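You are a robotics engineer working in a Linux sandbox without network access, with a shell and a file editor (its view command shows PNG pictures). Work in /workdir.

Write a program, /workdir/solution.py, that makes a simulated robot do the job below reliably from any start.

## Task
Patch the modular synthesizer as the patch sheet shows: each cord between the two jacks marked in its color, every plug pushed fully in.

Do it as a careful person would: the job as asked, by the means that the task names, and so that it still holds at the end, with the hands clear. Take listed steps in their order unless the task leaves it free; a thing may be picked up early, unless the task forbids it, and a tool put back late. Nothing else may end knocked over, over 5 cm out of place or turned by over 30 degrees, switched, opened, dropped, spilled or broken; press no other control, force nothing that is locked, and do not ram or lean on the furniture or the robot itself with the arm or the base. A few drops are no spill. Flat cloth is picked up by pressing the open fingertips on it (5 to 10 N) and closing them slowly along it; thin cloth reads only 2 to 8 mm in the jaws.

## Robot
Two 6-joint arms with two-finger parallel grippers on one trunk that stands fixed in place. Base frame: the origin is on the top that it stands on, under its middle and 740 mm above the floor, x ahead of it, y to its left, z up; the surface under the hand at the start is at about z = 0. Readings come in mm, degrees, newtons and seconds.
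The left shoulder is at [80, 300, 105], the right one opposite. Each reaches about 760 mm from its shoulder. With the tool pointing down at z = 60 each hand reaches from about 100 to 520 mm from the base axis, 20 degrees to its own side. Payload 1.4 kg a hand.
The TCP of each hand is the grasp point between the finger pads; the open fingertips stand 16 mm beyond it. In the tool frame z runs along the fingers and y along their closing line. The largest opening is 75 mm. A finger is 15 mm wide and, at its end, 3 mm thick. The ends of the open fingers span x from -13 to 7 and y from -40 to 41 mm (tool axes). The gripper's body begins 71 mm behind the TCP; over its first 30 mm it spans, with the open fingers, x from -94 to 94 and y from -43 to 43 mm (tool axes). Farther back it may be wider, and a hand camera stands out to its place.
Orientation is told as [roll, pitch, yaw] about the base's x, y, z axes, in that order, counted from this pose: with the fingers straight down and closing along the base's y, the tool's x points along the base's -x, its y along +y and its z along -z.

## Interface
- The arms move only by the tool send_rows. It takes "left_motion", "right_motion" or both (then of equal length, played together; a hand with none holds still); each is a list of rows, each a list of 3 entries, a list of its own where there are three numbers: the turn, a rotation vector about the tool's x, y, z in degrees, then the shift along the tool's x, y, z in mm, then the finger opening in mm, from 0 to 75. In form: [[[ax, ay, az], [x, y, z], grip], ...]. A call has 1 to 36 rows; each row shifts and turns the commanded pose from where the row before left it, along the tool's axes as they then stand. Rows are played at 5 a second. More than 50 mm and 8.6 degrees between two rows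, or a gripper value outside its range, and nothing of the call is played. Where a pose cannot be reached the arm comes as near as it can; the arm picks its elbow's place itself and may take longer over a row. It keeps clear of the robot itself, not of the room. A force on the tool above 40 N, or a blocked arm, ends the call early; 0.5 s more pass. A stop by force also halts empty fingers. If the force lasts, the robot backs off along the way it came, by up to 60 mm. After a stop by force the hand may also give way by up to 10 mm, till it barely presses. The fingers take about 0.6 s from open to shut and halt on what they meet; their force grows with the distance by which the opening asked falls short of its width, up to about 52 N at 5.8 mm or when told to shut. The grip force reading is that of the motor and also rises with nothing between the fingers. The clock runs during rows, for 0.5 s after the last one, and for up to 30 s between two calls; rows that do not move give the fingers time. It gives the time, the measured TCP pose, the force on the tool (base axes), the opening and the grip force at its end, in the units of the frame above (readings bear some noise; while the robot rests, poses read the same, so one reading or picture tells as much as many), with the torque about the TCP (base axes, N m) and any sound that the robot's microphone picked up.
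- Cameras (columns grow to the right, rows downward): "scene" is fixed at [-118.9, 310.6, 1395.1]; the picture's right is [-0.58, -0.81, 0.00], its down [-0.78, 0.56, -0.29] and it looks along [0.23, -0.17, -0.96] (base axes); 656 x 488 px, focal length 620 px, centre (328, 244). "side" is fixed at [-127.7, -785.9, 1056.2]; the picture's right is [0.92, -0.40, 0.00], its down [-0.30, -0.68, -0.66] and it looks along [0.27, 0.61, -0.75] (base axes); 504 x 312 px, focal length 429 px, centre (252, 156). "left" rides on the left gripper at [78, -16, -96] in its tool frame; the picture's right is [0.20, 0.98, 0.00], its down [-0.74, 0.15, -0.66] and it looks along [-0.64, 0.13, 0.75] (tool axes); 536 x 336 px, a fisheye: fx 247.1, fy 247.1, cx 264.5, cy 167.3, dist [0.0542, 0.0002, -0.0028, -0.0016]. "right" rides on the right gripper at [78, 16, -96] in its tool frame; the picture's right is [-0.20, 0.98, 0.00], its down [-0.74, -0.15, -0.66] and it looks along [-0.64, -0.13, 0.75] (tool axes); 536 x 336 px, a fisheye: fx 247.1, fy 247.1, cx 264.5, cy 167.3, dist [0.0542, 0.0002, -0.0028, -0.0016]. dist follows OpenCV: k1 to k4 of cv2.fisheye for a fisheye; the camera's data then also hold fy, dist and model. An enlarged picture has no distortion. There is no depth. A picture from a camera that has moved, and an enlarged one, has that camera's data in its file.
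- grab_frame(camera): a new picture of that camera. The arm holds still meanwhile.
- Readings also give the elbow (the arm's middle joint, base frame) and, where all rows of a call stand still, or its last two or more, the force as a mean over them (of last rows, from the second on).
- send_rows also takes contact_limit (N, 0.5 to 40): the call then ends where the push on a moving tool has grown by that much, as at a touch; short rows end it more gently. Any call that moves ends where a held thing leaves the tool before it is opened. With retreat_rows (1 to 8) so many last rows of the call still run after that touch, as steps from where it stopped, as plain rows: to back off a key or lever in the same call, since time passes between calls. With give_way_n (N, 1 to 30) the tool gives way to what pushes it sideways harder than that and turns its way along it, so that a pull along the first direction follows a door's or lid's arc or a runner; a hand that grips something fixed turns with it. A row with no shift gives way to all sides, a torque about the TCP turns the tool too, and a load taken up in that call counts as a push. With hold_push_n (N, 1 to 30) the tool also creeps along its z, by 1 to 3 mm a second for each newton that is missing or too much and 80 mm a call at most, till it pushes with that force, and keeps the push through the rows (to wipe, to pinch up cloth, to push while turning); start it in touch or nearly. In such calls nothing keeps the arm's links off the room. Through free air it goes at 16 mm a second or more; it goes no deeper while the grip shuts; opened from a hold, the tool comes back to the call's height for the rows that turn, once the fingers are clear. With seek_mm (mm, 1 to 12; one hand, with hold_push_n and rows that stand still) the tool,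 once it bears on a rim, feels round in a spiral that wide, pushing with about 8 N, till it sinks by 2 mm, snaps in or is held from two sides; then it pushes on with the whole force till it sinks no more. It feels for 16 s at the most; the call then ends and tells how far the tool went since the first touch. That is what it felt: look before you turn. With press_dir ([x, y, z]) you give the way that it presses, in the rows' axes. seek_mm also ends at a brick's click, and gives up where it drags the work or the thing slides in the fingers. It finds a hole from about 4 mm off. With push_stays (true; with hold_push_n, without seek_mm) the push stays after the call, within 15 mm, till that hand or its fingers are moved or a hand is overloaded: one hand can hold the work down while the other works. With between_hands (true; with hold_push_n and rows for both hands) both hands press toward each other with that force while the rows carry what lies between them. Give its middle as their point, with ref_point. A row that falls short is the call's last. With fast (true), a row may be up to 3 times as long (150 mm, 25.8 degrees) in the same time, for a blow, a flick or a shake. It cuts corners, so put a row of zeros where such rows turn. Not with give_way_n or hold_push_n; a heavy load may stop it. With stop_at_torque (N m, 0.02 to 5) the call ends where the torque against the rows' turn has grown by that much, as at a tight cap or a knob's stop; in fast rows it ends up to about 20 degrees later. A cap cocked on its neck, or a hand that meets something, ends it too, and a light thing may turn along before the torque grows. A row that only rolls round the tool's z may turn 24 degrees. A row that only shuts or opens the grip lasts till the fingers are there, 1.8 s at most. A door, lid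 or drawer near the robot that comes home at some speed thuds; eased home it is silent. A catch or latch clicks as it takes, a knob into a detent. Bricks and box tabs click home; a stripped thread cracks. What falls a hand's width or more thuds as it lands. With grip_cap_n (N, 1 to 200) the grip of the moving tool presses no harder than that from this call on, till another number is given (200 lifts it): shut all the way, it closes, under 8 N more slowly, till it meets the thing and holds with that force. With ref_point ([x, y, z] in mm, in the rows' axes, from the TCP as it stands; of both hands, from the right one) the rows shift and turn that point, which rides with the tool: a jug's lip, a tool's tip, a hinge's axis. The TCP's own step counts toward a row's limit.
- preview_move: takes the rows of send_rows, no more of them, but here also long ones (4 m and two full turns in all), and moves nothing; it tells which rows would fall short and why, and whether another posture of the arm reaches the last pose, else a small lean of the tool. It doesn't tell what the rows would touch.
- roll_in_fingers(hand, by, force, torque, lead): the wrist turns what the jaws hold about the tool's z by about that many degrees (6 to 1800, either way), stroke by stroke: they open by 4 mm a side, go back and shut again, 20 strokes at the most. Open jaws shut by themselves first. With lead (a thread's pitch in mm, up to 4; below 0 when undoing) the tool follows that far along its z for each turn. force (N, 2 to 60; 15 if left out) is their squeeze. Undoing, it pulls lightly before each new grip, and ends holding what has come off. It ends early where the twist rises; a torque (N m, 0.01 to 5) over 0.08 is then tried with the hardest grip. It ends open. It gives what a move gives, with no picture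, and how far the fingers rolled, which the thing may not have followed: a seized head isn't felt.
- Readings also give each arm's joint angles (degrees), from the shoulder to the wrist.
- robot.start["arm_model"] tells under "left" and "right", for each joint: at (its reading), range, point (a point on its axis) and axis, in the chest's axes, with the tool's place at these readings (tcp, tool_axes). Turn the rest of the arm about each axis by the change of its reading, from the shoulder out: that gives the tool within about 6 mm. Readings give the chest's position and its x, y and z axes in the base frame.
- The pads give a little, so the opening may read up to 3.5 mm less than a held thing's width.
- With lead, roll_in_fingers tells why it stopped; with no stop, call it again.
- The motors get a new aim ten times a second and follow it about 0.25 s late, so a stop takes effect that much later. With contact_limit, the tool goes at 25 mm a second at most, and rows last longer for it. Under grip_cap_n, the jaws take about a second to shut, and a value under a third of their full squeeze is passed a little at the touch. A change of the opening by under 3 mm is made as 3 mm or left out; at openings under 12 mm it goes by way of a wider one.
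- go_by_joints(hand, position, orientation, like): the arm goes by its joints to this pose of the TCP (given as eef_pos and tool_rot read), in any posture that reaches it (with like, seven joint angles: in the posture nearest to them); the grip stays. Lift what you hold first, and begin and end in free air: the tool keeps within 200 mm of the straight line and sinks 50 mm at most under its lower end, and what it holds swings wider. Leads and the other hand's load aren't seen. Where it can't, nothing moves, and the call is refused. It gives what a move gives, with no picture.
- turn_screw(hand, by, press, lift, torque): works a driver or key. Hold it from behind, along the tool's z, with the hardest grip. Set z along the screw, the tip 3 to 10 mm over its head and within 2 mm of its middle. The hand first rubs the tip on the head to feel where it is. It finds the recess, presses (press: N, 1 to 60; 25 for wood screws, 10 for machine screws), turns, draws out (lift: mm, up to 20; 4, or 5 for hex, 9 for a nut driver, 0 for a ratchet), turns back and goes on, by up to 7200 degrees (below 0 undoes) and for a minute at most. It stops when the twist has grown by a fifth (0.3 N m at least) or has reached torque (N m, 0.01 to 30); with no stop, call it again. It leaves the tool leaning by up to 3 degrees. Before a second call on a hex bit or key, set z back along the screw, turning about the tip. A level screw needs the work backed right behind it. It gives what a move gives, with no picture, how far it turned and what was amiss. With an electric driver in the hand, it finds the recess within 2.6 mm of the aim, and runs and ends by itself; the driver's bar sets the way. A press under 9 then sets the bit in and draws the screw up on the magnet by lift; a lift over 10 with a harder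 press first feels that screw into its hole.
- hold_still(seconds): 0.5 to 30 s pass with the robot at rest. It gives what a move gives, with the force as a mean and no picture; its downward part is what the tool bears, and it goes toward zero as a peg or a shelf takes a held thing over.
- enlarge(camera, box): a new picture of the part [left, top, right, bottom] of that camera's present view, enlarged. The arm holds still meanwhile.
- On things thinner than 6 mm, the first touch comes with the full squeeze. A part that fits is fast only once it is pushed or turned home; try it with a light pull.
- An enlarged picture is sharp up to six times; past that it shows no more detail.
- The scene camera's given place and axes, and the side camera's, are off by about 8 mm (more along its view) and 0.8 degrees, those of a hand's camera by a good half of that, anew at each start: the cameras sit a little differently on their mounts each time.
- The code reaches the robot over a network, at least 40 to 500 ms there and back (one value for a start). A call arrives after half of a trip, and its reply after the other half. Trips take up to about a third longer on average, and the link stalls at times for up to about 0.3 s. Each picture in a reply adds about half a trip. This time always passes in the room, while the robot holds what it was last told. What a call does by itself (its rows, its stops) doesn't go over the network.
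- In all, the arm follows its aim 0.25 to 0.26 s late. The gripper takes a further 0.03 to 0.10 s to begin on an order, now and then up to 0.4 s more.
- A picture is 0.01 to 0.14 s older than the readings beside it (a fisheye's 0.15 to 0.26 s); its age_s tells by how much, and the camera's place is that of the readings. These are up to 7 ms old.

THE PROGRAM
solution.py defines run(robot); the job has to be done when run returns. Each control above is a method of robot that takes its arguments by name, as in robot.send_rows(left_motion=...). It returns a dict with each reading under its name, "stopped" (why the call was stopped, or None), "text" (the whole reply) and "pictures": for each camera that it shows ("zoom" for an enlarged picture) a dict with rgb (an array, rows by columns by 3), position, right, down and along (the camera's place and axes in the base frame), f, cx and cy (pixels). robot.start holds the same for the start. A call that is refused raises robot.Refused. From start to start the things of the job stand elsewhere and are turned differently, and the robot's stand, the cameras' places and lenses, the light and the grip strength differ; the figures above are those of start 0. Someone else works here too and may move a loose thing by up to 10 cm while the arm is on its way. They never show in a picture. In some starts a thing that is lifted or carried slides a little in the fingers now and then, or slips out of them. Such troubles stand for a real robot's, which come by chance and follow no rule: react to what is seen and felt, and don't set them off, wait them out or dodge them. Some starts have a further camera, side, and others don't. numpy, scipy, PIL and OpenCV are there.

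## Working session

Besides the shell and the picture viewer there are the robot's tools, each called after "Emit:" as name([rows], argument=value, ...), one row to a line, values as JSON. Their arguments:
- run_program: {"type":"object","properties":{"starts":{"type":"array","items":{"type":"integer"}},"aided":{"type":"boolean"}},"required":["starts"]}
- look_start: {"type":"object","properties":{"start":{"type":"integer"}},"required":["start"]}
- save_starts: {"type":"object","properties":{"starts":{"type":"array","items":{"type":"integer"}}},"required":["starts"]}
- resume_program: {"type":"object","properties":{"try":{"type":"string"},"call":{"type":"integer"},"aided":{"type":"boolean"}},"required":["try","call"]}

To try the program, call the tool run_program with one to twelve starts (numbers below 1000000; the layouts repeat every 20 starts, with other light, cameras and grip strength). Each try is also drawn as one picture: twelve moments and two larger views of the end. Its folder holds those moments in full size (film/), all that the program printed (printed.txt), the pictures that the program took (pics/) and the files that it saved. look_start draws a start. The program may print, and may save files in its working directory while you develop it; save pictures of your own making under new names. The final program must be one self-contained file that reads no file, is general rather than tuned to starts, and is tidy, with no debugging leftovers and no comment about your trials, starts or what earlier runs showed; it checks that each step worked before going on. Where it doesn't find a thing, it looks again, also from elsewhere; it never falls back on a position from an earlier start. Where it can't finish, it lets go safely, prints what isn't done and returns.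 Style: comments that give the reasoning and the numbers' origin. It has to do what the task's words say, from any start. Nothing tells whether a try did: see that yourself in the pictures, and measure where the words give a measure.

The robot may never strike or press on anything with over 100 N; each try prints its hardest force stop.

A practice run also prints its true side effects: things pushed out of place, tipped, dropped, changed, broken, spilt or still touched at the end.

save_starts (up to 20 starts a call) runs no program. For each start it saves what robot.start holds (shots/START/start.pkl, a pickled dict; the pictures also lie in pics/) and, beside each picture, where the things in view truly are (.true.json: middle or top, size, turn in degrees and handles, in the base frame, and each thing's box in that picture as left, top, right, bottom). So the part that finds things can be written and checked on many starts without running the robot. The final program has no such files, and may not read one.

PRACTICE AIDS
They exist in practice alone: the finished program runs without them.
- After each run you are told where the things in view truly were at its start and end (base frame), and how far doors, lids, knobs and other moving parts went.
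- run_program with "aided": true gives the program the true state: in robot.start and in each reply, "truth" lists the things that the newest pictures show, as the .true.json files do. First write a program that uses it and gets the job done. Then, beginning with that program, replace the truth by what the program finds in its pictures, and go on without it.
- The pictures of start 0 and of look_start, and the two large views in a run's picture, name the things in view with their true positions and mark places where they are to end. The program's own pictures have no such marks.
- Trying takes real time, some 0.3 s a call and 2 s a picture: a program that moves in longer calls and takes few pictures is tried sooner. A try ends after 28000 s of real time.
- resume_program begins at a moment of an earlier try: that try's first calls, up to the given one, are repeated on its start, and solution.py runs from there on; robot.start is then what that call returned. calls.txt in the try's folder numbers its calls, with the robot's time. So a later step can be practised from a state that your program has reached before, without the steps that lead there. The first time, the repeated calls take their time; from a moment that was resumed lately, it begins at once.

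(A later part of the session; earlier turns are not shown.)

Emit:
run_program(starts=[3], aided=true)

```text
start 3: the program ran to its end; ended at 8 s after 13 calls; force stops 0; side effects: none; picture: runs/002_start3/film.png
truly, at the start (base frame, mm): red patch cord middle [384.0, -195.0, 12.0]; red patch plug middle [256.0, -175.0, 16.0], turned -90.0 degrees; red patch plug middle [256.0, -215.0, 16.0], turned -90.0 degrees; yellow patch cord middle [384.0, 375.0, 12.0]; yellow patch plug middle [256.0, 395.0, 16.0], turned -90.0 degrees; yellow patch plug middle [256.0, 355.0, 16.0], turned -90.0 degrees; blue patch cord middle [384.0, 535.0, 12.0]; blue patch plug middle [256.0, 555.0, 16.0], turned -90.0 degrees; blue patch plug middle [256.0, 515.0, 16.0], turned -90.0 degrees; green patch cord middle [384.0, 455.0, 12.0]; green patch plug middle [256.0, 475.0, 16.0], turned -90.0 degrees; green patch plug middle [256.0, 435.0, 16.0], turned -90.0 degrees; orange patch cord middle [384.0, -275.0, 12.0]; orange patch plug middle [256.0, -255.0, 16.0], turned -90.0 degrees; orange patch plug middle [256.0, -295.0, 16.0], turned -90.0 degrees; purple patch cord middle [384.0, -115.0, 12.0]
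truly, at the end (base frame, mm): red patch cord middle [384.0, -195.0, 12.0]; red patch plug middle [256.0, -175.0, 16.0], turned -90.0 degrees; red patch plug middle [256.0, -215.0, 16.0], turned -90.0 degrees; yellow patch cord middle [384.0, 375.0, 12.0]; yellow patch plug middle [256.0, 395.0, 16.0], turned -90.0 degrees; yellow patch plug middle [256.0, 355.0, 16.0], turned -90.0 degrees; blue patch cord middle [384.0, 535.0, 12.0]; blue patch plug middle [256.0, 555.0, 16.0], turned -90.0 degrees; blue patch plug middle [256.0, 515.0, 16.0], turned -90.0 degrees; green patch cord middle [384.0, 455.0, 12.0]; green patch plug middle [256.0, 475.0, 16.0], turned -90.0 degrees; green patch plug middle [256.0, 435.0, 16.0], turned -90.0 degrees; orange patch cord middle [384.0, -275.0, 12.0]; orange patch plug middle [256.0, -255.0, 16.0], turned -90.0 degrees; orange patch plug middle [256.0, -295.0, 16.0], turned -90.0 degrees; purple patch cord middle [384.0, -115.0, 12.0]
ntre': [384.0, -195.0, 12.0], 'corners': [[453.0, -174.0, 11.0], [290.0, -175.0, 16.0], [290.0, -215.0, 16.0], [453.0, -224.0, 11.0]], 'top_z': 16.0}, {'name': 'red patch plug', 'centre': [256.0, -175.0, 16.0], 'size': [14.0, 14.0, 72.0], 'yaw': -90.0, 'tilt': 90, 'foot_top_z': [9.0, 23.0]}, {'name': 'red patch plug', 'centre': [256.0, -215.0, 16.0], 'size': [14.0, 14.0, 72.0], 'yaw': -90.0, 'tilt': 90, 'foot_top_z': [9.0, 23.0]}, {'name': 'yellow patch cord', 'centre': [384.0, 375.0, 12.0], 'corners': [[455.0, 353.0, 11.0], [455.0, 398.0, 11.0], [290.0, 395.0, 16.0], [290.0, 355.0, 16.0]], 'top_z': 16.0}, {'name': 'yellow patch plug', 'centre': [256.0, 395.0, 16.0], 'size': [14.0, 14.0, 72.0], 'yaw': -90.0, 'tilt': 90, 'foot_top_z': [9.0, 23.0]}, {'name': 'yellow patch plug', 'centre': [256.0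, 355.0, 16.0], 'size': [14.0, 14.0, 72.0], 'yaw': -90.0, 'tilt': 90, 'foot_top_z': [9.0, 23.0]}, {'name': 'blue patch cord', 'centre': [384.0, 535.0, 12.0], 'corners': [[459.0, 554.0, 11.0], [290.0, 555.0, 16.0], [290.0, 515.0, 16.0], [452.0, 507.0, 11.0]], 'top_z': 16.0}, {'name': 'blue patch plug', 'centre': [256.0, 555.0, 16.0], 'size': [14.0, 14.0, 72.0], 'yaw': -90.0, 'tilt': 90, 'foot_top_z': [9.0, 23.0]}, {'name': 'blue patch plug', 'centre': [256.0, 515.0, 16.0], 'size': [14.0, 14.0, 72.0], 'yaw': -90.0, 'tilt': 90, 'foot_top_z': [9.0, 23.0]}, {'name': 'green patch cord', 'centre': [384.0, 455.0, 12.0], 'corners': [[455.0, 433.0, 11.0], [456.0, 479.0, 11.0], [290.0, 475.0, 16.0], [290.0, 435.0, 16.0]], 'top_z': 16.0}, {'name': 'green patch plug', 'centre': [256.0, 475.0, 16.0], 'size': [14.0, 14.0, 72.0], 'yaw': -90.0, 'tilt': 90, 'foot_top_z': [9.0, 23.0]}, {'name': 'green patch plug', 'centre': [256.0, 435.0, 16.0], 'size': [14.0, 14.0, 72.0], 'yaw': -90.0, 'tilt': 90, 'foot_top_z': [9.0, 23.0]}, {'name': 'orange patch cord', 'centre': [384.0, -275.0, 12.0], 'corners': [[455.0, -297.0, 11.0], [455.0, -252.0, 11.0], [290.0, -255.0, 16.0], [290.0, -295.0, 16.0]], 'top_z': 16.0}, {'name': 'orange patch plug', 'centre': [256.0, -255.0, 16.0], 'size': [14.0, 14.0, 72.0], 'yaw': -90.0, 'tilt': 90, 'foot_top_z': [9.0, 23.0]}, {'name': 'orange patch plug', 'centre': [256.0, -295.0, 16.0], 'size': [14.0, 14.0, 72.0], 'yaw': -90.0, 'tilt': 90, 'foot_top_z': [9.0, 23.0]}, {'name': 'purple patch cord', 'centre': [384.0, -115.0, 12.0], 'corners': [[455.0, -137.0, 11.0], [455.0, -92.0, 11.0], [290.0, -95.0, 16.0], [290.0, -135.0, 16.0]], 'top_z': 16.0}], 'pictures': {}}
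```

```bash
cd /workdir/runs/002_start3; ls -R . | head -70; cat calls.txt | cut -c1-200; tail -n +2 printed.txt | cut -c1-400 | grep -v '^left' | head -120
```

```text
.:
calls.txt
film
film.png
pics
printed.txt
solution.py

./film:
00_0s.png
01_0s.png
02_0s.png
03_6s.png
04_6s.png
05_6s.png
06_6s.png
07_6s.png
08_6s.png
09_8s.png
10_8s.png
11_8s.png

./pics:
000_left.json
000_left.png
000_right.json
000_right.png
000_scene.json
000_scene.png
000_side.json
000_side.png
001_zoom.json
001_zoom.png
002_zoom.json
002_zoom.png
003_zoom.json
003_zoom.png
004_zoom.json
004_zoom.png
005_zoom.json
005_zoom.png
006_zoom.json
006_zoom.png
012_right.json
012_right.png
013_zoom.json
013_zoom.png
1 0.1 s enlarge
2 0.5 s enlarge
3 0.8 s enlarge
4 1.2 s enlarge
5 1.6 s enlarge
6 1.9 s enlarge
7 3.8 s send_rows
8 4.9 s send_rows
9 6.0 s send_rows
10 7.2 s send_rows
11 7.4 s grab_frame
12 7.7 s enlarge
13 8.1 s preview_move
4.36 times; it has an f, cx and cy of its own
{'position': array([  96.7,    7.3, 1089.7]), 'right': array([ 0.626 , -0.7799,  0.    ]), 'down': array([-0.7661, -0.6149, -0.1874]), 'along': array([ 0.1461,  0.1173, -0.9823]), 'f': 2231.9, 'cx': -730.8, 'cy': -78.4, 'age_s': 0.042, 'rgb': (488, 656, 3)}
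3.59 times; it has an f, cx and cy of its own
{'position': array([762.2, 566.4, 854.2]), 'right': array([-0.5929,  0.8053,  0.    ]), 'down': array([ 0.616 ,  0.4535, -0.6441]), 'along': array([-0.5187, -0.3819, -0.7649]), 'f': 1287.7, 'cx': 850.9, 'cy': 408.8, 'age_s': 0.034, 'rgb': (312, 504, 3)}
3.28 times; it has an f, cx and cy of its own
{'position': array([  96.7,    7.3, 1089.7]), 'right': array([ 0.626 , -0.7799,  0.    ]), 'down': array([-0.7661, -0.6149, -0.1874]), 'along': array([ 0.1461,  0.1173, -0.9823]), 'f': 1680.1, 'cx': 278.8, 'cy': 299.8, 'age_s': 0.03, 'rgb': (488, 656, 3)}
6.02 times; it has an f, cx and cy of its own
{'position': array([  96.7,    7.3, 1089.7]), 'right': array([ 0.626 , -0.7799,  0.    ]), 'down': array([-0.7661, -0.6149, -0.1874]), 'along': array([ 0.1461,  0.1173, -0.9823]), 'f': 3086.0, 'cx': -358.8, 'cy': -210.9, 'age_s': 0.042, 'rgb': (488, 656, 3)}
6.00 times; it has an f, cx and cy of its own
{'position': array([762.2, 566.4, 854.2]), 'right': array([-0.5929,  0.8053,  0.    ]), 'down': array([ 0.616 ,  0.4535, -0.6441]), 'along': array([-0.5187, -0.3819, -0.7649]), 'f': 2154.5, 'cx': 744.0, 'cy': 276.0, 'age_s': 0.024, 'rgb': (312, 504, 3)}
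2.73 times; it has an f, cx and cy of its own
{'position': array([  96.7,    7.3, 1089.7]), 'right': array([ 0.626 , -0.7799,  0.    ]), 'down': array([-0.7661, -0.6149, -0.1874]), 'along': array([ 0.1461,  0.1173, -0.9823]), 'f': 1400.1, 'cx': -8.2, 'cy': 666.9, 'age_s': 0.054, 'rgb': (488, 656, 3)}
time: 3.8
right_eef_pos: [298.8, -295.0, 127.3]
right_tool_rot: [0.5, 1.6, -0.2]
right_contact_force: [2.9, -0.6, 1.6]
right_torque: [-0.01, -0.03, -0.02]
right_gripper_width: 74.9
right_grasp_force: 0.0
right_joint angles: [0.7, 3.8, 0.0, 100.4, 77.4, 89.5, 0.9]
right_elbow: [98.0, -299.9, 368.0]
right joints allow a turn about the tool's z of: [120.0, -120.0]
chest position: [0.1, -0.2, 104.9]
chest axes: [[1.0, 0.0, 0.0], [0.0, 1.0, 0.0], [0.0, 0.0, 1.0]] dict_keys(['stopped', 'text', 'time', 'left_eef_pos', 'left_tool_rot', 'left_contact_force', 'left_torque', 'left_gripper_width', 'left_grasp_force', 'left_joint angles', 'left_elbow', 'right_eef_pos', 'right_tool_rot', 'right_contact_force', 'right_torque', 'right_gripper_width', 'right_grasp_force', 'right_joint angles', 'right_elbo
time: 4.9
right_eef_pos: [299.4, -294.8, 127.0]
right_tool_rot: [0.5, 1.5, -0.2]
right_contact_force: [1.7, 0.5, 1.1]
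right_mean force: [2.17, -0.5, 1.47]
right_torque: [0.0, 0.03, 0.03]
right_gripper_width: 74.9
right_grasp_force: 0.0
right_joint angles: [0.7, 3.8, 0.0, 100.5, 77.2, 89.5, 0.9]
right_elbow: [98.0, -299.9, 368.0]
right joints allow a turn about the tool's z of: [120.0, -120.0]
chest position: [0.1, -0.2, 104.9]
chest axes: [[1.0, 0.0, 0.0], [0.0, 1.0, 0.0], [0.0, 0.0, 1.0]]
time: 6.0
right_eef_pos: [299.3, -294.8, 127.0]
right_tool_rot: [0.5, 1.5, -0.2]
right_contact_force: [2.4, -0.4, 2.0]
right_mean force: [1.95, -0.28, 0.89]
right_torque: [-0.02, 0.0, -0.02]
right_gripper_width: 74.9
right_grasp_force: 0.0
right_joint angles: [0.7, 3.8, 0.0, 100.6, 77.2, 89.5, 0.9]
right_elbow: [97.2, -300.1, 368.0]
right joints allow a turn about the tool's z of: [120.0, -120.0]
chest position: [0.1, -0.2, 104.9]
chest axes: [[1.0, 0.0, 0.0], [0.0, 1.0, 0.0], [0.0, 0.0, 1.0]]
time: 7.2
right_eef_pos: [299.3, -294.8, 127.0]
right_tool_rot: [0.5, 1.6, -0.2]
right_contact_force: [2.3, 0.2, 1.2]
right_mean force: [2.07, -0.25, 0.93]
right_torque: [0.01, 0.05, 0.0]
right_gripper_width: 74.9
right_grasp_force: 0.1
right_joint angles: [0.7, 3.8, 0.0, 100.6, 77.2, 89.5, 0.9]
right_elbow: [97.2, -300.1, 368.0]
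right joints allow a turn about the tool's z of: [120.0, -120.0]
chest position: [0.1, -0.2, 104.9]
chest axes: [[1.0, 0.0, 0.0], [0.0, 1.0, 0.0], [0.0, 0.0, 1.0]]
taken
2.33 times; it has an f, cx and cy of its own
{'position': array([ 223.4, -280.2,  224.6]), 'right': array([0.2066, 0.9785, 0.003 ]), 'down': array([ 0.7552, -0.1614,  0.6352]), 'along': array([ 0.6219, -0.1289, -0.7723]), 'f': 576.4, 'cx': 163.9, 'cy': 419.0, 'age_s': 0.245, 'rgb': (536, 536, 3)}
{'stopped': None, 'text': 'right hand would fall short: row 2 (row 2: joint 4 at its end (1 is at the shoulder); short by 1.0 mm and 18.0 degrees; no clear posture reaches the last pose from here; it does with the tool turned by [15.0, -21.0, -15.0] degrees about the base axes)', 'right hand would fall short': 'row 2 (row 2: joint 4 at its end (1 is at the shoulder); short by 1.0 mm and 18.0 degre
```

```bash
cd /workdir; cat > mont.py <<'E'
import sys, cv2, numpy as np
def mont(out, files, cols=2, w=None, label=True):
    ims=[cv2.imread(f) if isinstance(f,str) else f for f in files]
    if w: ims=[cv2.resize(i,(w,int(i.shape[0]*w/i.shape[1])),interpolation=cv2.INTER_AREA if w<i.shape[1] else cv2.INTER_CUBIC) for i in ims]
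    H=max(i.shape[0] for i in ims); W=max(i.shape[1] for i in ims)
    rows=(len(ims)+cols-1)//cols
    M=np.zeros((rows*H,cols*W,3),np.uint8)
    for k,i in enumerate(ims):
        y,x=k//cols*H,k%cols*W
        M[y:y+i.shape[0],x:x+i.shape[1]]=i
        if label and isinstance(files[k],str): cv2.putText(M,files[k].split('/')[-1][:-4],(x+3,y+14),0,0.45,(0,255,255),1)
    cv2.imwrite(out,M)
if __name__=='__main__':
    mont(sys.argv[1],sys.argv[4:],int(sys.argv[2]),int(sys.argv[3]) or None)
E
python3 mont.py v/a.png 3 0 runs/002_start3/pics/00[1-6]_zoom.png; python3 mont.py v/b.png 2 0 runs/002_start3/pics/01[23]*.png
```

```text
(no output)
```

View /workdir/v/a.png

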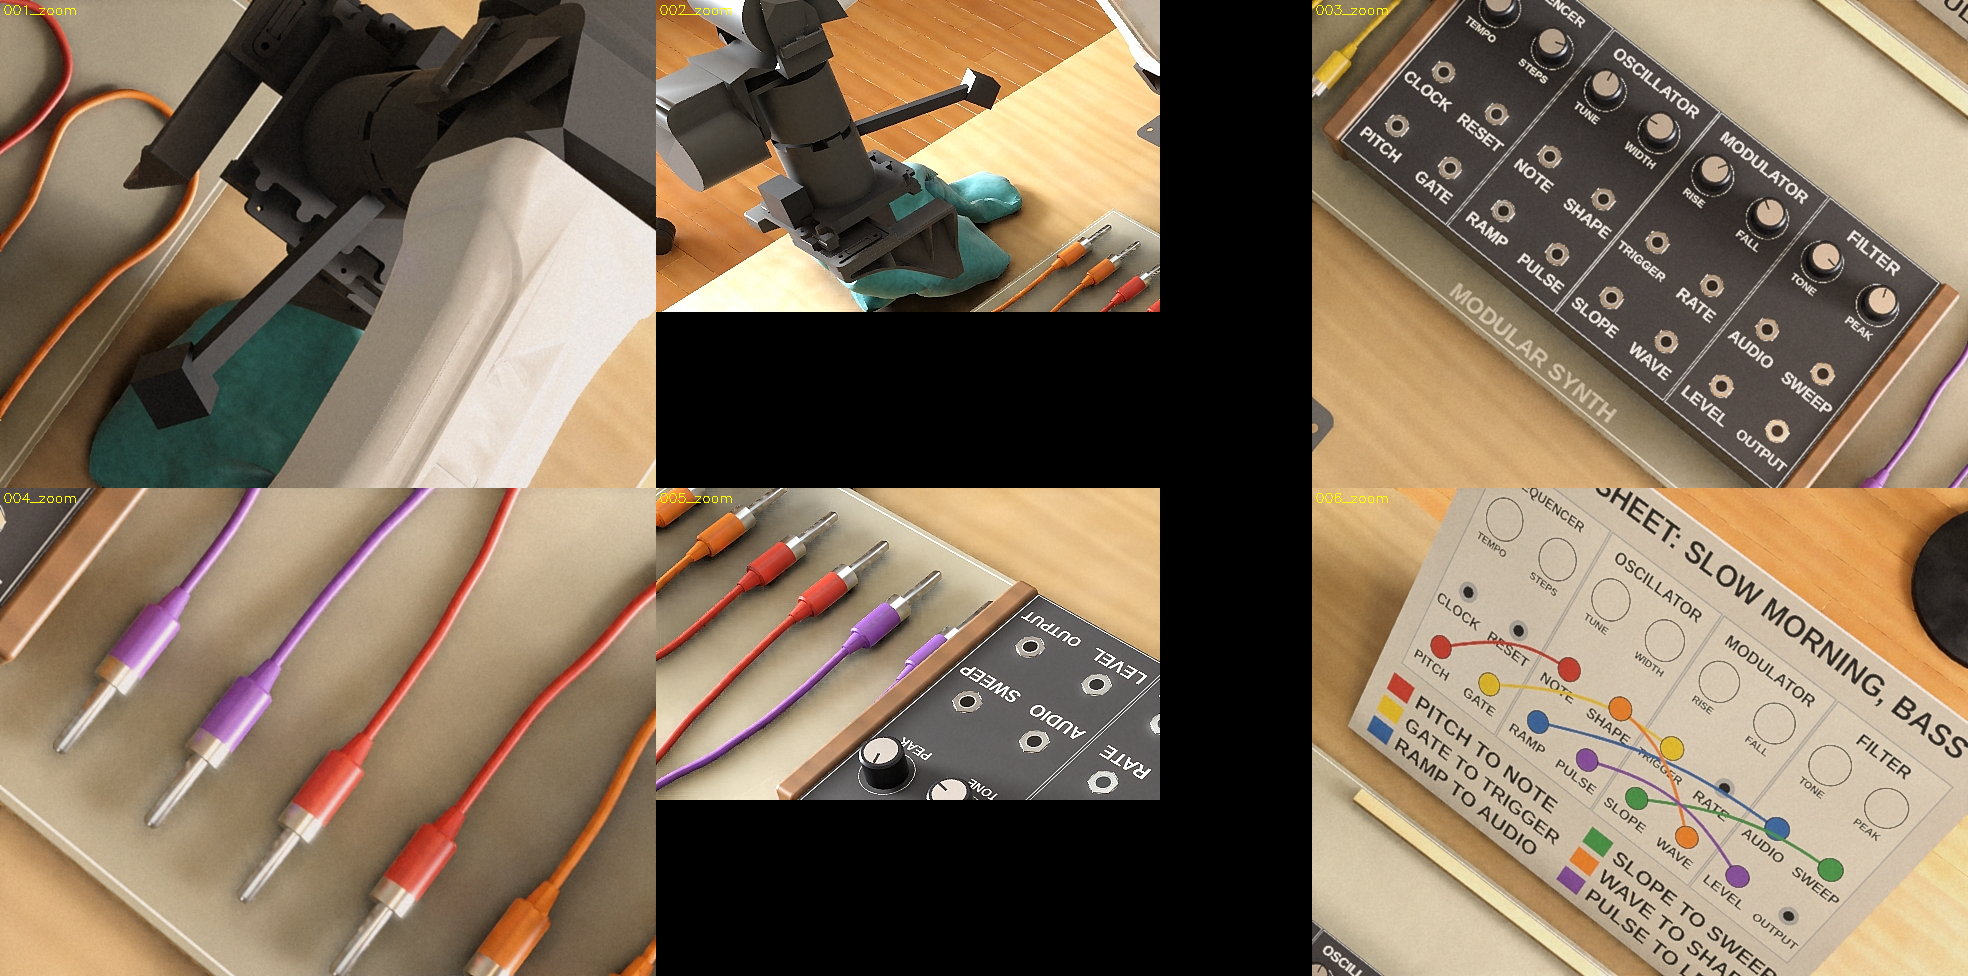

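View /workdir/v/b.png

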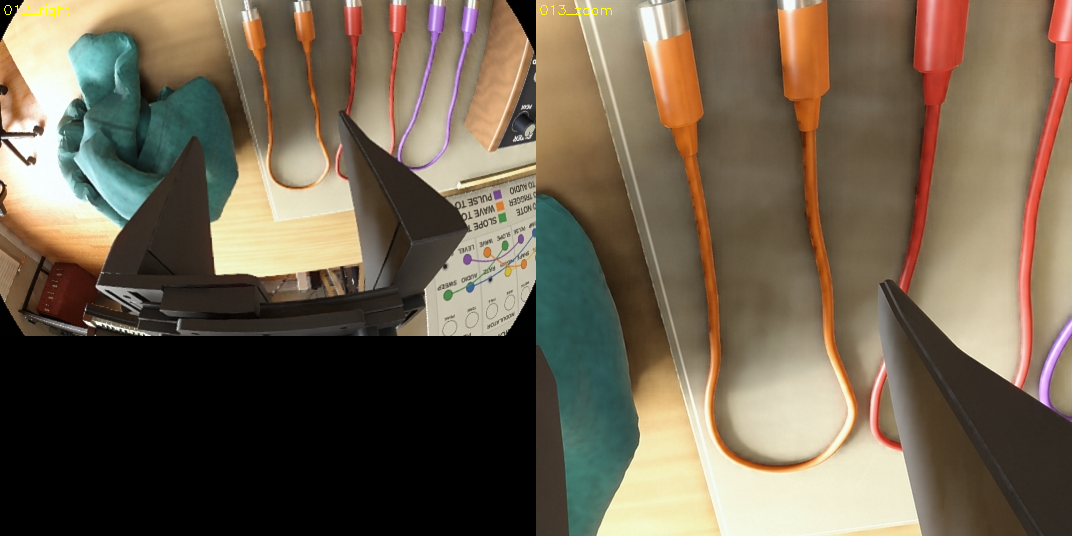

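```bash
cd /workdir; mkdir -p src; cat > src/dev0.py <<'E'
import numpy as np, cv2, pickle
from scipy.spatial.transform import Rotation as Rot
np.set_printoptions(precision=1,suppress=True,linewidth=160)
R0=np.diag([-1.,1,-1])
def rv(v): return Rot.from_rotvec(np.asarray(v,float),degrees=True).as_matrix()
def tov(R): return Rot.from_matrix(R).as_rotvec(degrees=True)
def rpy(a): return Rot.from_euler('xyz',a,degrees=True).as_matrix()@R0
def torpy(R): return Rot.from_matrix(R@R0).as_euler('xyz',degrees=True)
def proj(p,P):
    d=np.asarray(P,float)-p['position']; x,y,z=d@p['right'],d@p['down'],d@p['along']
    if p.get('model')=='fisheye':
        r=np.hypot(x,y)+1e-9; t=np.arctan2(r,z); k=p['dist']
        td=t*(1+k[0]*t**2+k[1]*t**4+k[2]*t**6+k[3]*t**8)
        return np.stack([p['cx']+p['f']*td*x/r,p['cy']+p['fy']*td*y/r],-1)
    return np.stack([p['cx']+p['f']*x/z,p['cy']+p['f']*y/z],-1)
class Kin:
    def __init__(s,start,side):
        m=start['arm_model'][side]; s.idx=[0,1,3,4,5,6]
        c=np.array(start['chest position'])
        s.at=np.array(m['at'])[s.idx]; s.rng=np.array(m['range'])[s.idx]
        s.pt=np.array(m['point'])[s.idx]+c; s.ax=np.array(m['axis'])[s.idx]
        s.ax/=np.linalg.norm(s.ax,axis=1)[:,None]
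        s.p0=np.array(m['tcp'])+c; s.R0=Rot.from_matrix(np.array(m['tool_axes']).T).as_matrix()
    def fk(s,q):
        R=np.eye(3); t=np.zeros(3); pts=[]; axs=[]
        for a,p,d in zip(s.ax,s.pt,q-s.at):
            pts.append(R@p+t); axs.append(R@a)
            Q=cv2.Rodrigues(a*np.radians(d))[0]; t=t+R@(p-Q@p); R=R@Q
        return R@s.p0+t,R@s.R0,np.array(pts),np.array(axs)
    def ik(s,p,R,q=None,n=40):
        q=s.at.copy() if q is None else np.array(q,float)
        for i in range(n):
            P,Q,pts,axs=s.fk(q)
            e=np.r_[p-P,200*cv2.Rodrigues(R@Q.T)[0].ravel()]
            if np.linalg.norm(e)<0.2: break
            J=np.vstack([np.cross(axs,P-pts).T,200*axs.T])
            d=np.degrees(J.T@np.linalg.solve(J@J.T+25*np.eye(6),e))
            d*=min(1,25/np.abs(d).max())
            q=np.clip(q+d,s.rng[:,0],s.rng[:,1])
        return q,np.linalg.norm(e)
class Arm:
    def __init__(s,robot,side):
        s.robot=robot; s.side=side; s.kin=Kin(robot.start,side) if 'arm_model' in robot.start else None; s.take(robot.start); s.grip=s.width
    def take(s,r):
        k=s.side+'_'; s.r=r
        s.p=np.array(r[k+'eef_pos']); s.R=rpy(r[k+'tool_rot']); s.q=np.array(r[k+'joint angles'])[[0,1,3,4,5,6]]
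        s.f=np.array(r.get(k+'mean force',r[k+'contact_force'])); s.width=r[k+'gripper_width']; s.gf=r[k+'grasp_force']
    def rows(s,rows,**kw):
        r=s.robot.send_rows(**{s.side+'_motion':[[list(map(float,a)),list(map(float,b)),float(g)] for a,b,g in rows]},**kw); s.take(r); return r
    def move(s,p,R=None,grip=None,mm=30,deg=7,wait=0,**kw):
        R=s.R if R is None else R
        if grip is not None: s.grip=grip
        d=np.asarray(p,float)-s.p; w=tov(s.R.T@R)
        n=int(max(1,np.ceil(np.linalg.norm(d)/mm),np.ceil(np.linalg.norm(w)/deg)))
        rows=[(w/n,(s.R@rv(w*k/n)).T@d/n,s.grip) for k in range(n)]+[([0,0,0],[0,0,0],s.grip)]*wait
        return s.rows(rows,**kw)
    def goj(s,p,R,like=None):
        kw={} if like is None else dict(like=[float(x) for x in np.insert(like,2,0)])
        r=s.robot.go_by_joints(hand=s.side,position=list(map(float,p)),orientation=list(map(float,torpy(R))),**kw); s.take(r); return r
    def say(s,t=''):
        extra=[l for l in s.r['text'].split('\n') if not l.startswith(('left','right','chest','time'))]
        print(t,'t',s.r['time'],'p',s.p,'rpy',torpy(s.R),'f',s.f,'w',s.width,s.gf,'q',s.q,s.r['stopped'] or '',extra or '')
def zoom(robot,cam,p,P,w):
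    u,v=proj(p,P); H,W=p['rgb'].shape[:2]; h=w*H/W if p.get('model')!='fisheye' else w
    u=np.clip(u,w,W-w); v=np.clip(v,h,H-h)
    return robot.enlarge(camera=cam,box=[int(u-w),int(v-h),int(u+w),int(v+h)])['pictures']['zoom']
def frame(z,x):
    z=np.asarray(z,float); z=z/np.linalg.norm(z); x=np.asarray(x,float); x=x-z*(x@z); x/=np.linalg.norm(x)
    return np.stack([x,np.cross(z,x),z],1)
E
cat > e1.py <<'E'
def run(robot):
    A=Arm(robot,'right'); S=robot.start['pictures']['scene']; out=[]
    A.say()
    p=np.array([330.,-20,260]); v=S['position']-p; v/=np.linalg.norm(v)
    z=np.array([0.2,1,0]); z-=v*(z@v)
    for x in (np.cross(v,z),-v):
        R=frame(z,x); q,e=A.kin.ik(p,R); print(q,e)
        if e>1:
            R=frame(z,-x); q,e=A.kin.ik(p,R); print(q,e)
        A.goj(p,R,q); A.say('goj'); print(A.kin.fk(A.q)[0])
        for g in (75,14):
            A.move(A.p,grip=g,wait=3); A.say()
            out.append((A.p,A.R,zoom(robot,'scene',S,A.p-60*A.R[:,2],80)))
            robot.grab_frame(camera='right')
    pickle.dump(out,open('out.pkl','wb'))
    A.goj([300,-200,150],rpy([0,0,0])); A.say('goj')
    for d in ([1,0,0],[1,0,0],[1,0,0],[1,0,0],[-1,0,0],[-1,0,0],[-1,0,0],[-1,0,0],[0,1,0],[0,1,0],[0,1,0],[0,-1,0],[0,-1,0],[0,-1,0],[0,0,1],[0,0,1],[0,0,1],[0,0,-1],[0,0,-1],[0,0,-1],[0,0,-10],[0,0,10],[10,0,0],[-10,0,0]):
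        p=A.p; A.move(A.p+d,wait=1); print(d,A.p-p,A.f,torpy(A.R))
    A.say()
    A.rows([([8,0,0],[0,0,45],14)]); A.say()
E
cat src/dev0.py e1.py > solution.py
```

```text
(no output)
```

Emit:
run_program(starts=[3])

```text
start 3: the program ran to its end; ended at 43 s after 40 calls; force stops 0; side effects: none; picture: runs/003_start3/film.png
truly, at the start (base frame, mm): red patch cord middle [384.0, -195.0, 12.0]; red patch plug middle [256.0, -175.0, 16.0], turned -90.0 degrees; red patch plug middle [256.0, -215.0, 16.0], turned -90.0 degrees; yellow patch cord middle [384.0, 375.0, 12.0]; yellow patch plug middle [256.0, 395.0, 16.0], turned -90.0 degrees; yellow patch plug middle [256.0, 355.0, 16.0], turned -90.0 degrees; blue patch cord middle [384.0, 535.0, 12.0]; blue patch plug middle [256.0, 555.0, 16.0], turned -90.0 degrees; blue patch plug middle [256.0, 515.0, 16.0], turned -90.0 degrees; green patch cord middle [384.0, 455.0, 12.0]; green patch plug middle [256.0, 475.0, 16.0], turned -90.0 degrees; green patch plug middle [256.0, 435.0, 16.0], turned -90.0 degrees; orange patch cord middle [384.0, -275.0, 12.0]; orange patch plug middle [256.0, -255.0, 16.0], turned -90.0 degrees; orange patch plug middle [256.0, -295.0, 16.0], turned -90.0 degrees; purple patch cord middle [384.0, -115.0, 12.0]
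truly, at the end (base frame, mm): red patch cord middle [384.0, -195.0, 12.0]; red patch plug middle [256.0, -175.0, 16.0], turned -90.0 degrees; red patch plug middle [256.0, -215.0, 16.0], turned -90.0 degrees; yellow patch cord middle [384.0, 375.0, 12.0]; yellow patch plug middle [256.0, 395.0, 16.0], turned -90.0 degrees; yellow patch plug middle [256.0, 355.0, 16.0], turned -90.0 degrees; blue patch cord middle [384.0, 535.0, 12.0]; blue patch plug middle [256.0, 555.0, 16.0], turned -90.0 degrees; blue patch plug middle [256.0, 515.0, 16.0], turned -90.0 degrees; green patch cord middle [384.0, 455.0, 12.0]; green patch plug middle [256.0, 475.0, 16.0], turned -90.0 degrees; green patch plug middle [256.0, 435.0, 16.0], turned -90.0 degrees; orange patch cord middle [384.0, -275.0, 12.0]; orange patch plug middle [256.0, -255.0, 16.0], turned -90.0 degrees; orange patch plug middle [256.0, -295.0, 16.0], turned -90.0 degrees; purple patch cord middle [384.0, -115.0, 12.0]
3.3]  
[339.6 -19.6 251.7]
 t 3.1 p [334.5 -19.1 259.3] rpy [ 90.8 -15.9 -11.8] f [1.9 0.5 1. ] w 74.9 0.0 q [ 21.2  -4.8 132.2 -38.9  32.7  75.3]  
 t 5.8 p [334.  -19.5 260.2] rpy [ 91.3 -16.  -11.9] f [1.7 0.9 0.7] w 13.9 0.0 q [ 21.1  -4.8 132.5 -40.   32.7  76. ]  
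[ 27.6 -18.5 135.8 -29.2  38.6 -14.2] 0.024870559112904245
goj t 7.9 p [329.2 -18.6 267.5] rpy [-100.7  -76.9 -179.9] f [1.8 0.2 0.9] w 13.9 0.0 q [ 27.2 -18.  135.  -31.   37.5  -9.8]  
[329.  -18.8 267.6]
 t 9.9 p [332.3 -19.4 264.8] rpy [-96.4 -73.7 175.4] f [1.5 0.3 0.5] w 74.9 0.0 q [ 27.3 -18.  135.1 -30.   38.1 -13.9]  
 t 12.5 p [332.3 -19.3 264.5] rpy [-96.4 -73.8 175.4] f [1.5 0.4 0.8] w 13.7 0.0 q [ 27.3 -18.  135.1 -30.1  38.1 -13.9]  
goj t 14.9 p [ 308.7 -190.4  147.1] rpy [ 2.9 -2.7  2.1] f [-2.9 -1.4 -1.9] w 13.7 0.1 q [19.7  5.9 93.  77.7 88.1 17.6]  
[1, 0, 0] [-10.7  -8.2   2.3] [-2.3 -0.8 -1.5] [ 0.5 -0.1  0.9]
[1, 0, 0] [ 1.3 -0.2  0.4] [-2.9 -1.3 -0.9] [ 0.5 -0.1  0.8]
[1, 0, 0] [ 0.6  0.  -0.5] [-2.8 -0.8 -1.8] [0.5 0.  0.8]
[1, 0, 0] [ 0.8  0.4 -0.3] [-1.9 -0.2 -0.9] [0.5 0.  0.7]
[-1, 0, 0] [0.4 0.1 0.5] [-2.6 -1.  -2. ] [ 0.5 -0.1  0.7]
[-1, 0, 0] [0. 0. 0.] [-1.2 -0.4 -1.1] [ 0.5 -0.1  0.7]
[-1, 0, 0] [-0.1  0.1  0. ] [-0.1 -0.1 -0.7] [ 0.5 -0.1  0.7]
[-1, 0, 0] [ 0.  -0.1  0. ] [-0.1  0.   0.1] [ 0.5 -0.1  0.7]
[0, 1, 0] [-0.2  0.7  0.2] [-0.4  0.1 -0.5] [ 0.5 -0.1  0.7]
[0, 1, 0] [-0.1  0.5  0. ] [-0.3 -0.3  0.2] [ 0.5 -0.1  0.6]
[0, 1, 0] [0.1 0.3 0. ] [-0.1 -1.5  0. ] [ 0.5 -0.1  0.4]
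[0, -1, 0] [ 0.2 -0.3 -0.1] [-0.4 -0.8 -0.2] [ 0.5 -0.1  0.3]
[0, -1, 0] [-0.1 -0.5  0. ] [0.6 0.  0.2] [ 0.5 -0.1  0.2]
[0, -1, 0] [ 0.  -0.1  0. ] [ 0.6 -0.7  0.3] [ 0.5 -0.1  0.2]
[0, 0, 1] [ 0.  -0.1  0.1] [-0.5 -0.3 -0.6] [ 0.5 -0.1  0.2]
[0, 0, 1] [-0.6  0.   0.2] [ 0.  -0.7 -0.6] [0.4 0.1 0.2]
[0, 0, 1] [-1.  -0.7  0.1] [-1.1  0.  -2.2] [0.4 0.3 0.1]
[0, 0, -1] [-0.2 -0.1  0.1] [-0.2  0.3 -0.8] [0.3 0.4 0.1]
[0, 0, -1] [0.1 0.  0. ] [-0.3  0.  -0.9] [0.3 0.3 0.1]
[0, 0, -1] [0.1 0.  0. ] [-0.8  0.  -0.2] [0.4 0.3 0.1]
[0, 0, -10] [-0.1  0.  -8.3] [1.9 0.5 0.6] [0.3 0.5 0.1]
[0, 0, 10] [-1.6 -0.3  3.3] [-0.8 -1.  -1.7] [0.2 0.8 0.2]
[10, 0, 0] [9.3 1.4 4.3] [-3.   0.1 -1. ] [ 0.5  0.  -0.2]
[-10, 0, 0] [-2.4  0.1 -1.4] [2.6 1.4 0.8] [0.4 0.2 0. ]
 t 42.2 p [ 304.5 -197.4  148. ] rpy [0.4 0.2 0. ] f [2.6 1.4 0.8] w 13.7 0.0 q [19.3  7.6 91.2 81.2 89.6 19.3]  
 t 43.2 p [ 293.7 -198.7  110.6] rpy [-6.7  1.5  1.1] f [0.2 0.2 0.2] w 13.7 0.1 q [23.4  8.8 99.  76.2 95.6 22.4]
```

```bash
cd /workdir; ls runs/003_start3; cat > t2.py <<'E'
exec(open('src/dev0.py').read())
from mont import mont
out=pickle.load(open('runs/003_start3/out.pkl','rb'))
ims=[]
for k,(p,R,z) in enumerate(out):
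    s=2.4
    a,b=np.meshgrid(np.arange(-130,150,1/s),np.arange(-170,40,1/s))
    P=p+a[...,None]*R[:,0 if k<2 else 1]+b[...,None]*R[:,2]
    uv=proj(z,P).astype(np.float32)
    im=cv2.remap(z['rgb'][...,::-1],uv[...,0],uv[...,1],cv2.INTER_CUBIC)
    im=(255*(im/255.)**0.55).astype(np.uint8)
    for x in range(-120,150,20):
        for y in range(-160,40,20):
            cv2.circle(im,(int((x+130)*s),int((y+170)*s)),3 if x==y==0 else 1,(0,0,255),-1)
    ims.append(im)
mont('v/a.png',ims,2)
E
python3 t2.py
```

```text
calls.txt
film
film.png
out.pkl
pics
printed.txt
solution.py
```

View /workdir/v/a.png

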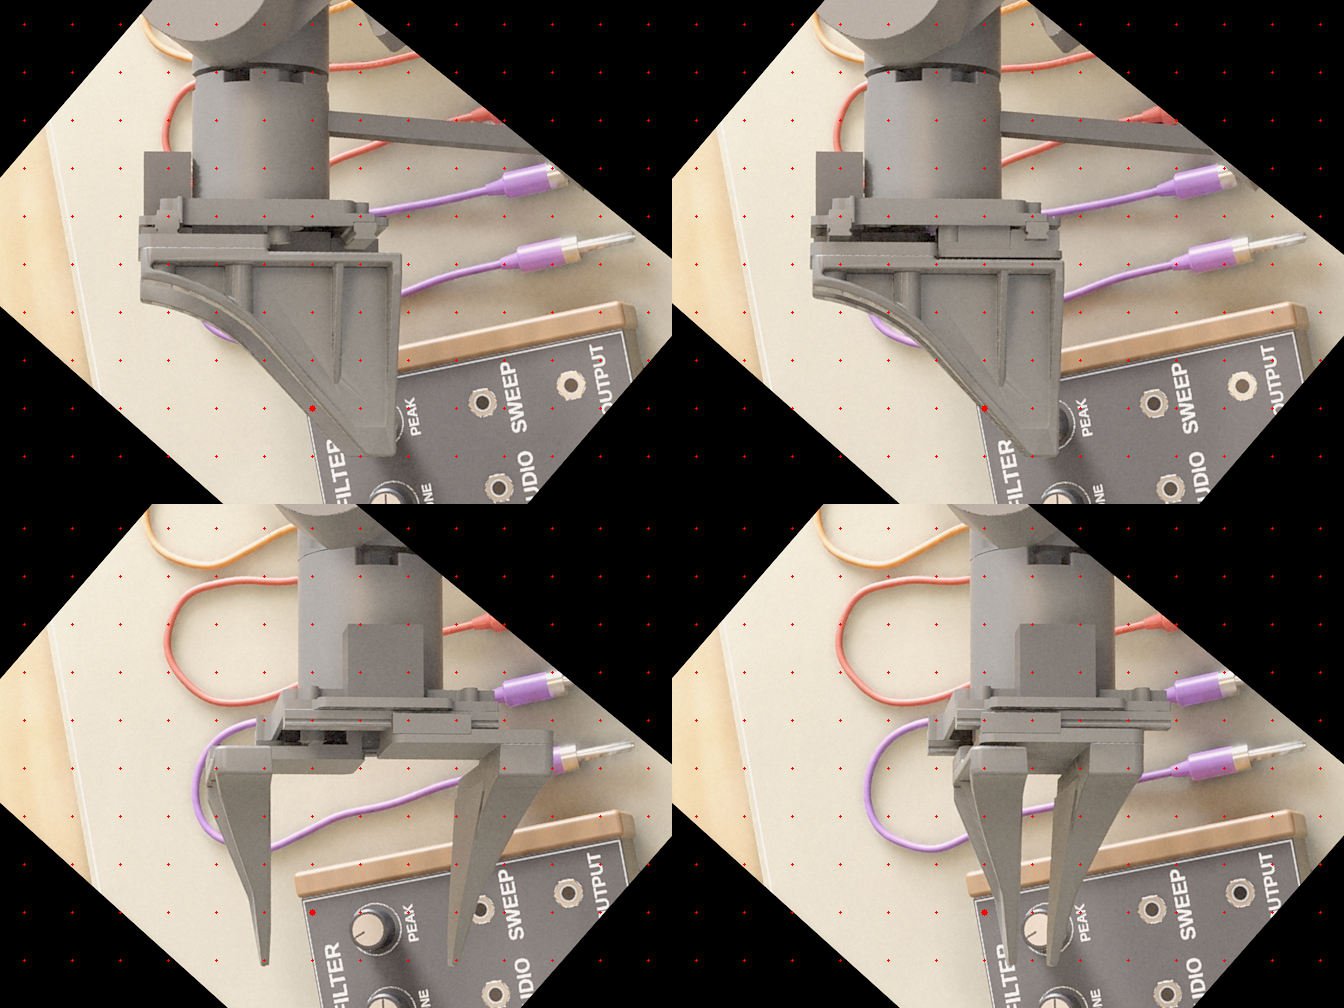

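```bash
cd /workdir; cat > e2.py <<'E'
def run(robot):
    L=Arm(robot,'left'); A=Arm(robot,'right'); S=robot.start['pictures']['scene']; out=dict(z=[],h=[],truth=robot.start['truth'],start={k:v for k,v in robot.start.items() if k!='pictures'})
    T=[t for t in robot.start['truth'] if 'plug' in t['name']]
    out['S']=S
    for a,s in ((L,1),(A,-1)):
        a.move(a.p+[0,0,60]); a.goj([60,s*560,200],rpy([0,0,90*s])); a.say('park')
    r=robot.grab_frame(camera='scene'); out['S']=r['pictures']['scene']; out['truth']=r['truth']
    T=np.array([t['centre'] for t in r['truth'] if 'plug' in t['name']]); c=T.mean(0); print(len(T),c)
    for dy,w in ((0,200),(95,110),(-95,110),(330,150),(-330,150)):
        out['z'].append(zoom(robot,'scene',S,c+[50 if abs(dy)<100 else 20,dy,40],w*S['f']/(S['position'][2]-40)*1.2))
    rng=np.random.default_rng(int(c[0]))
    for a,s in ((L,1),(A,-1)):
        n=0
        for k in range(300):
            tilt=rng.uniform(-10,62); az=rng.uniform(-70,70)
            R=rv([0,0,az])@rpy([rng.uniform(-10,10),-tilt,0])
            tgt=c+[50,rng.uniform(-150,150),45]
            cam=tgt-(R@np.array([-0.8,0,0.6]))*rng.uniform(170,260)
            p=cam-R@np.array([78,0,-96])
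            if p[2]<125 or cam[2]<130 or p[0]>430: continue
            q,e=a.kin.ik(p,R,a.q)
            if e>1 or (np.abs(q-a.kin.rng.T)<5).any(): continue
            if n==0: a.goj([330,s*250,200],rpy([0,0,0]))
            try: a.goj(p,R,q)
            except robot.Refused as ex: print(ex); continue
            a.rows([([0,0,0],[0,0,0],14)]*3)
            out['h'].append(dict(side=a.side,cmd=(p,R),p=a.p,R=a.R,q=a.q,f=a.f,pic=robot.grab_frame(camera=a.side)['pictures'][a.side]))
            n+=1
            if n==14: break
        a.goj([330,s*250,200],rpy([0,0,0]));a.goj([60,s*560,200],rpy([0,0,90*s]))
    pickle.dump(out,open('out.pkl','wb'))
E
cat src/dev0.py e2.py > solution.py
```

```text
(no output)
```

Emit:
run_program(starts=[0,11,9], aided=true)

```text
start 0: the program crashed; ended at 1 s after 2 calls; force stops 0; side effects: none; picture: runs/004_start0/film.png
truly, at the start (base frame, mm): red patch cord middle [389.0, -239.0, 12.0]; red patch plug middle [259.0, -228.0, 16.0], turned -86.0 degrees; red patch plug middle [262.0, -268.0, 16.0], turned -86.0 degrees; yellow patch cord middle [348.0, 330.0, 12.0]; yellow patch plug middle [218.0, 341.0, 16.0], turned -86.0 degrees; yellow patch plug middle [221.0, 301.0, 16.0], turned -86.0 degrees; blue patch cord middle [336.0, 490.0, 12.0]; blue patch plug middle [207.0, 500.0, 16.0], turned -86.0 degrees; blue patch plug middle [210.0, 461.0, 16.0], turned -86.0 degrees; green patch cord middle [342.0, 410.0, 12.0]; green patch plug middle [213.0, 421.0, 16.0], turned -86.0 degrees; green patch plug middle [215.0, 381.0, 16.0], turned -86.0 degrees; orange patch cord middle [394.0, -318.0, 12.0]; orange patch plug middle [265.0, -308.0, 16.0], turned -86.0 degrees; orange patch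 plug middle [268.0, -347.0, 16.0], turned -86.0 degrees; purple patch cord middle [383.0, -159.0, 12.0]
truly, at the end (base frame, mm): red patch cord middle [389.0, -239.0, 12.0]; red patch plug middle [259.0, -228.0, 16.0], turned -86.0 degrees; red patch plug middle [262.0, -268.0, 16.0], turned -86.0 degrees; yellow patch cord middle [348.0, 330.0, 12.0]; yellow patch plug middle [218.0, 341.0, 16.0], turned -86.0 degrees; yellow patch plug middle [221.0, 301.0, 16.0], turned -86.0 degrees; blue patch cord middle [336.0, 490.0, 12.0]; blue patch plug middle [207.0, 500.0, 16.0], turned -86.0 degrees; blue patch plug middle [210.0, 461.0, 16.0], turned -86.0 degrees; green patch cord middle [342.0, 410.0, 12.0]; green patch plug middle [213.0, 421.0, 16.0], turned -86.0 degrees; green patch plug middle [215.0, 381.0, 16.0], turned -86.0 degrees; orange patch cord middle [394.0, -318.0, 12.0]; orange patch plug middle [265.0, -308.0, 16.0], turned -86.0 degrees; orange patch plug middle [268.0, -347.0, 16.0], turned -86.0 degrees; purple patch cord middle [383.0, -159.0, 12.0]
Traceback (most recent call last):
  File "solution.py", line 75, in run
    a.move(a.p+[0,0,60]); a.goj([60,s*560,200],rpy([0,0,90*s])); a.say('park')
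                          ~~~~~^^^^^^^^^^^^^^^^^^^^^^^^^^^^^^^^
  File "solution.py", line 59, in goj
    r=s.robot.go_by_joints(hand=s.side,position=list(map(float,p)),orientation=list(map(float,torpy(R))),**kw); s.take(r); return r
Refused: it found no way there; nothing moved

start 11: the program crashed; ended at 0 s after 1 calls; force stops 0; side effects: none; picture: runs/004_start11/film.png
truly, at the start (base frame, mm): red patch cord middle [384.0, -95.0, 12.0]; red patch plug middle [256.0, -75.0, 16.0], turned -90.0 degrees; red patch plug middle [256.0, -115.0, 16.0], turned -90.0 degrees; yellow patch cord middle [384.0, 475.0, 12.0]; yellow patch plug middle [256.0, 495.0, 16.0], turned -90.0 degrees; yellow patch plug middle [256.0, 455.0, 16.0], turned -90.0 degrees; blue patch cord middle [384.0, 635.0, 12.0]; blue patch plug middle [256.0, 655.0, 16.0], turned -90.0 degrees; blue patch plug middle [256.0, 615.0, 16.0], turned -90.0 degrees; green patch cord middle [384.0, 555.0, 12.0]; green patch plug middle [256.0, 575.0, 16.0], turned -90.0 degrees; green patch plug middle [256.0, 535.0, 16.0], turned -90.0 degrees; orange patch cord middle [384.0, -175.0, 12.0]; orange patch plug middle [256.0, -155.0, 16.0], turned -90.0 degrees; orange patch plug middle [256.0, -195.0, 16.0], turned -90.0 degrees; purple patch cord middle [384.0, -15.0, 12.0]
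truly, at the end (base frame, mm): red patch cord middle [384.0, -95.0, 12.0]; red patch plug middle [256.0, -75.0, 16.0], turned -90.0 degrees; red patch plug middle [256.0, -115.0, 16.0], turned -90.0 degrees; yellow patch cord middle [384.0, 475.0, 12.0]; yellow patch plug middle [256.0, 495.0, 16.0], turned -90.0 degrees; yellow patch plug middle [256.0, 455.0, 16.0], turned -90.0 degrees; blue patch cord middle [384.0, 635.0, 12.0]; blue patch plug middle [256.0, 655.0, 16.0], turned -90.0 degrees; blue patch plug middle [256.0, 615.0, 16.0], turned -90.0 degrees; green patch cord middle [384.0, 555.0, 12.0]; green patch plug middle [256.0, 575.0, 16.0], turned -90.0 degrees; green patch plug middle [256.0, 535.0, 16.0], turned -90.0 degrees; orange patch cord middle [384.0, -175.0, 12.0]; orange patch plug middle [256.0, -155.0, 16.0], turned -90.0 degrees; orange patch plug middle [256.0, -195.0, 16.0], turned -90.0 degrees; purple patch cord middle [384.0, -15.0, 12.0]
Traceback (most recent call last):
  File "solution.py", line 75, in run
    a.move(a.p+[0,0,60]); a.goj([60,s*560,200],rpy([0,0,90*s])); a.say('park')
    ~~~~~~^^^^^^^^^^^^^^
  File "solution.py", line 56, in move
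    return s.rows(rows,**kw)
           ~~~~~~^^^^^^^^^^^
  File "solution.py", line 49, in rows
    r=s.robot.send_rows(**{s.side+'_motion':[[list(map(float,a)),list(map(float,b)),float(g)] for a,b,g in rows]},**kw); s.take(r); return r
Refused: 75.1 is not a number from 0 to 75

start 9: the program crashed; ended at 1 s after 2 calls; force stops 0; side effects: none; picture: runs/004_start9/film.png
truly, at the start (base frame, mm): red patch cord middle [360.0, -198.0, 12.0]; red patch plug middle [233.0, -173.0, 16.0], turned -92.0 degrees; red patch plug middle [231.0, -213.0, 16.0], turned -92.0 degrees; yellow patch cord middle [383.0, 372.0, 12.0]; yellow patch plug middle [255.0, 396.0, 16.0], turned -92.0 degrees; yellow patch plug middle [254.0, 357.0, 16.0], turned -92.0 degrees; blue patch cord middle [389.0, 531.0, 12.0]; blue patch plug middle [262.0, 556.0, 16.0], turned -92.0 degrees; blue patch plug middle [260.0, 516.0, 16.0], turned -92.0 degrees; green patch cord middle [386.0, 452.0, 12.0]; green patch plug middle [258.0, 476.0, 16.0], turned -92.0 degrees; green patch plug middle [257.0, 437.0, 16.0], turned -92.0 degrees; orange patch cord middle [357.0, -278.0, 12.0]; orange patch plug middle [230.0, -253.0, 16.0], turned -92.0 degrees; orange patch plug middle [228.0, -293.0, 16.0], turned -92.0 degrees; purple patch cord middle [363.0, -118.0, 12.0]
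truly, at the end (base frame, mm): red patch cord middle [360.0, -198.0, 12.0]; red patch plug middle [233.0, -173.0, 16.0], turned -92.0 degrees; red patch plug middle [231.0, -213.0, 16.0], turned -92.0 degrees; yellow patch cord middle [383.0, 372.0, 12.0]; yellow patch plug middle [255.0, 396.0, 16.0], turned -92.0 degrees; yellow patch plug middle [254.0, 357.0, 16.0], turned -92.0 degrees; blue patch cord middle [389.0, 531.0, 12.0]; blue patch plug middle [262.0, 556.0, 16.0], turned -92.0 degrees; blue patch plug middle [260.0, 516.0, 16.0], turned -92.0 degrees; green patch cord middle [386.0, 452.0, 12.0]; green patch plug middle [258.0, 476.0, 16.0], turned -92.0 degrees; green patch plug middle [257.0, 437.0, 16.0], turned -92.0 degrees; orange patch cord middle [357.0, -278.0, 12.0]; orange patch plug middle [230.0, -253.0, 16.0], turned -92.0 degrees; orange patch plug middle [228.0, -293.0, 16.0], turned -92.0 degrees; purple patch cord middle [363.0, -118.0, 12.0]
Traceback (most recent call last):
  File "solution.py", line 75, in run
    a.move(a.p+[0,0,60]); a.goj([60,s*560,200],rpy([0,0,90*s])); a.say('park')
                          ~~~~~^^^^^^^^^^^^^^^^^^^^^^^^^^^^^^^^
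  File "solution.py", line 59, in goj
    r=s.robot.go_by_joints(hand=s.side,position=list(map(float,p)),orientation=list(map(float,torpy(R))),**kw); s.take(r); return r
Refused: it found no way there; nothing moved
```

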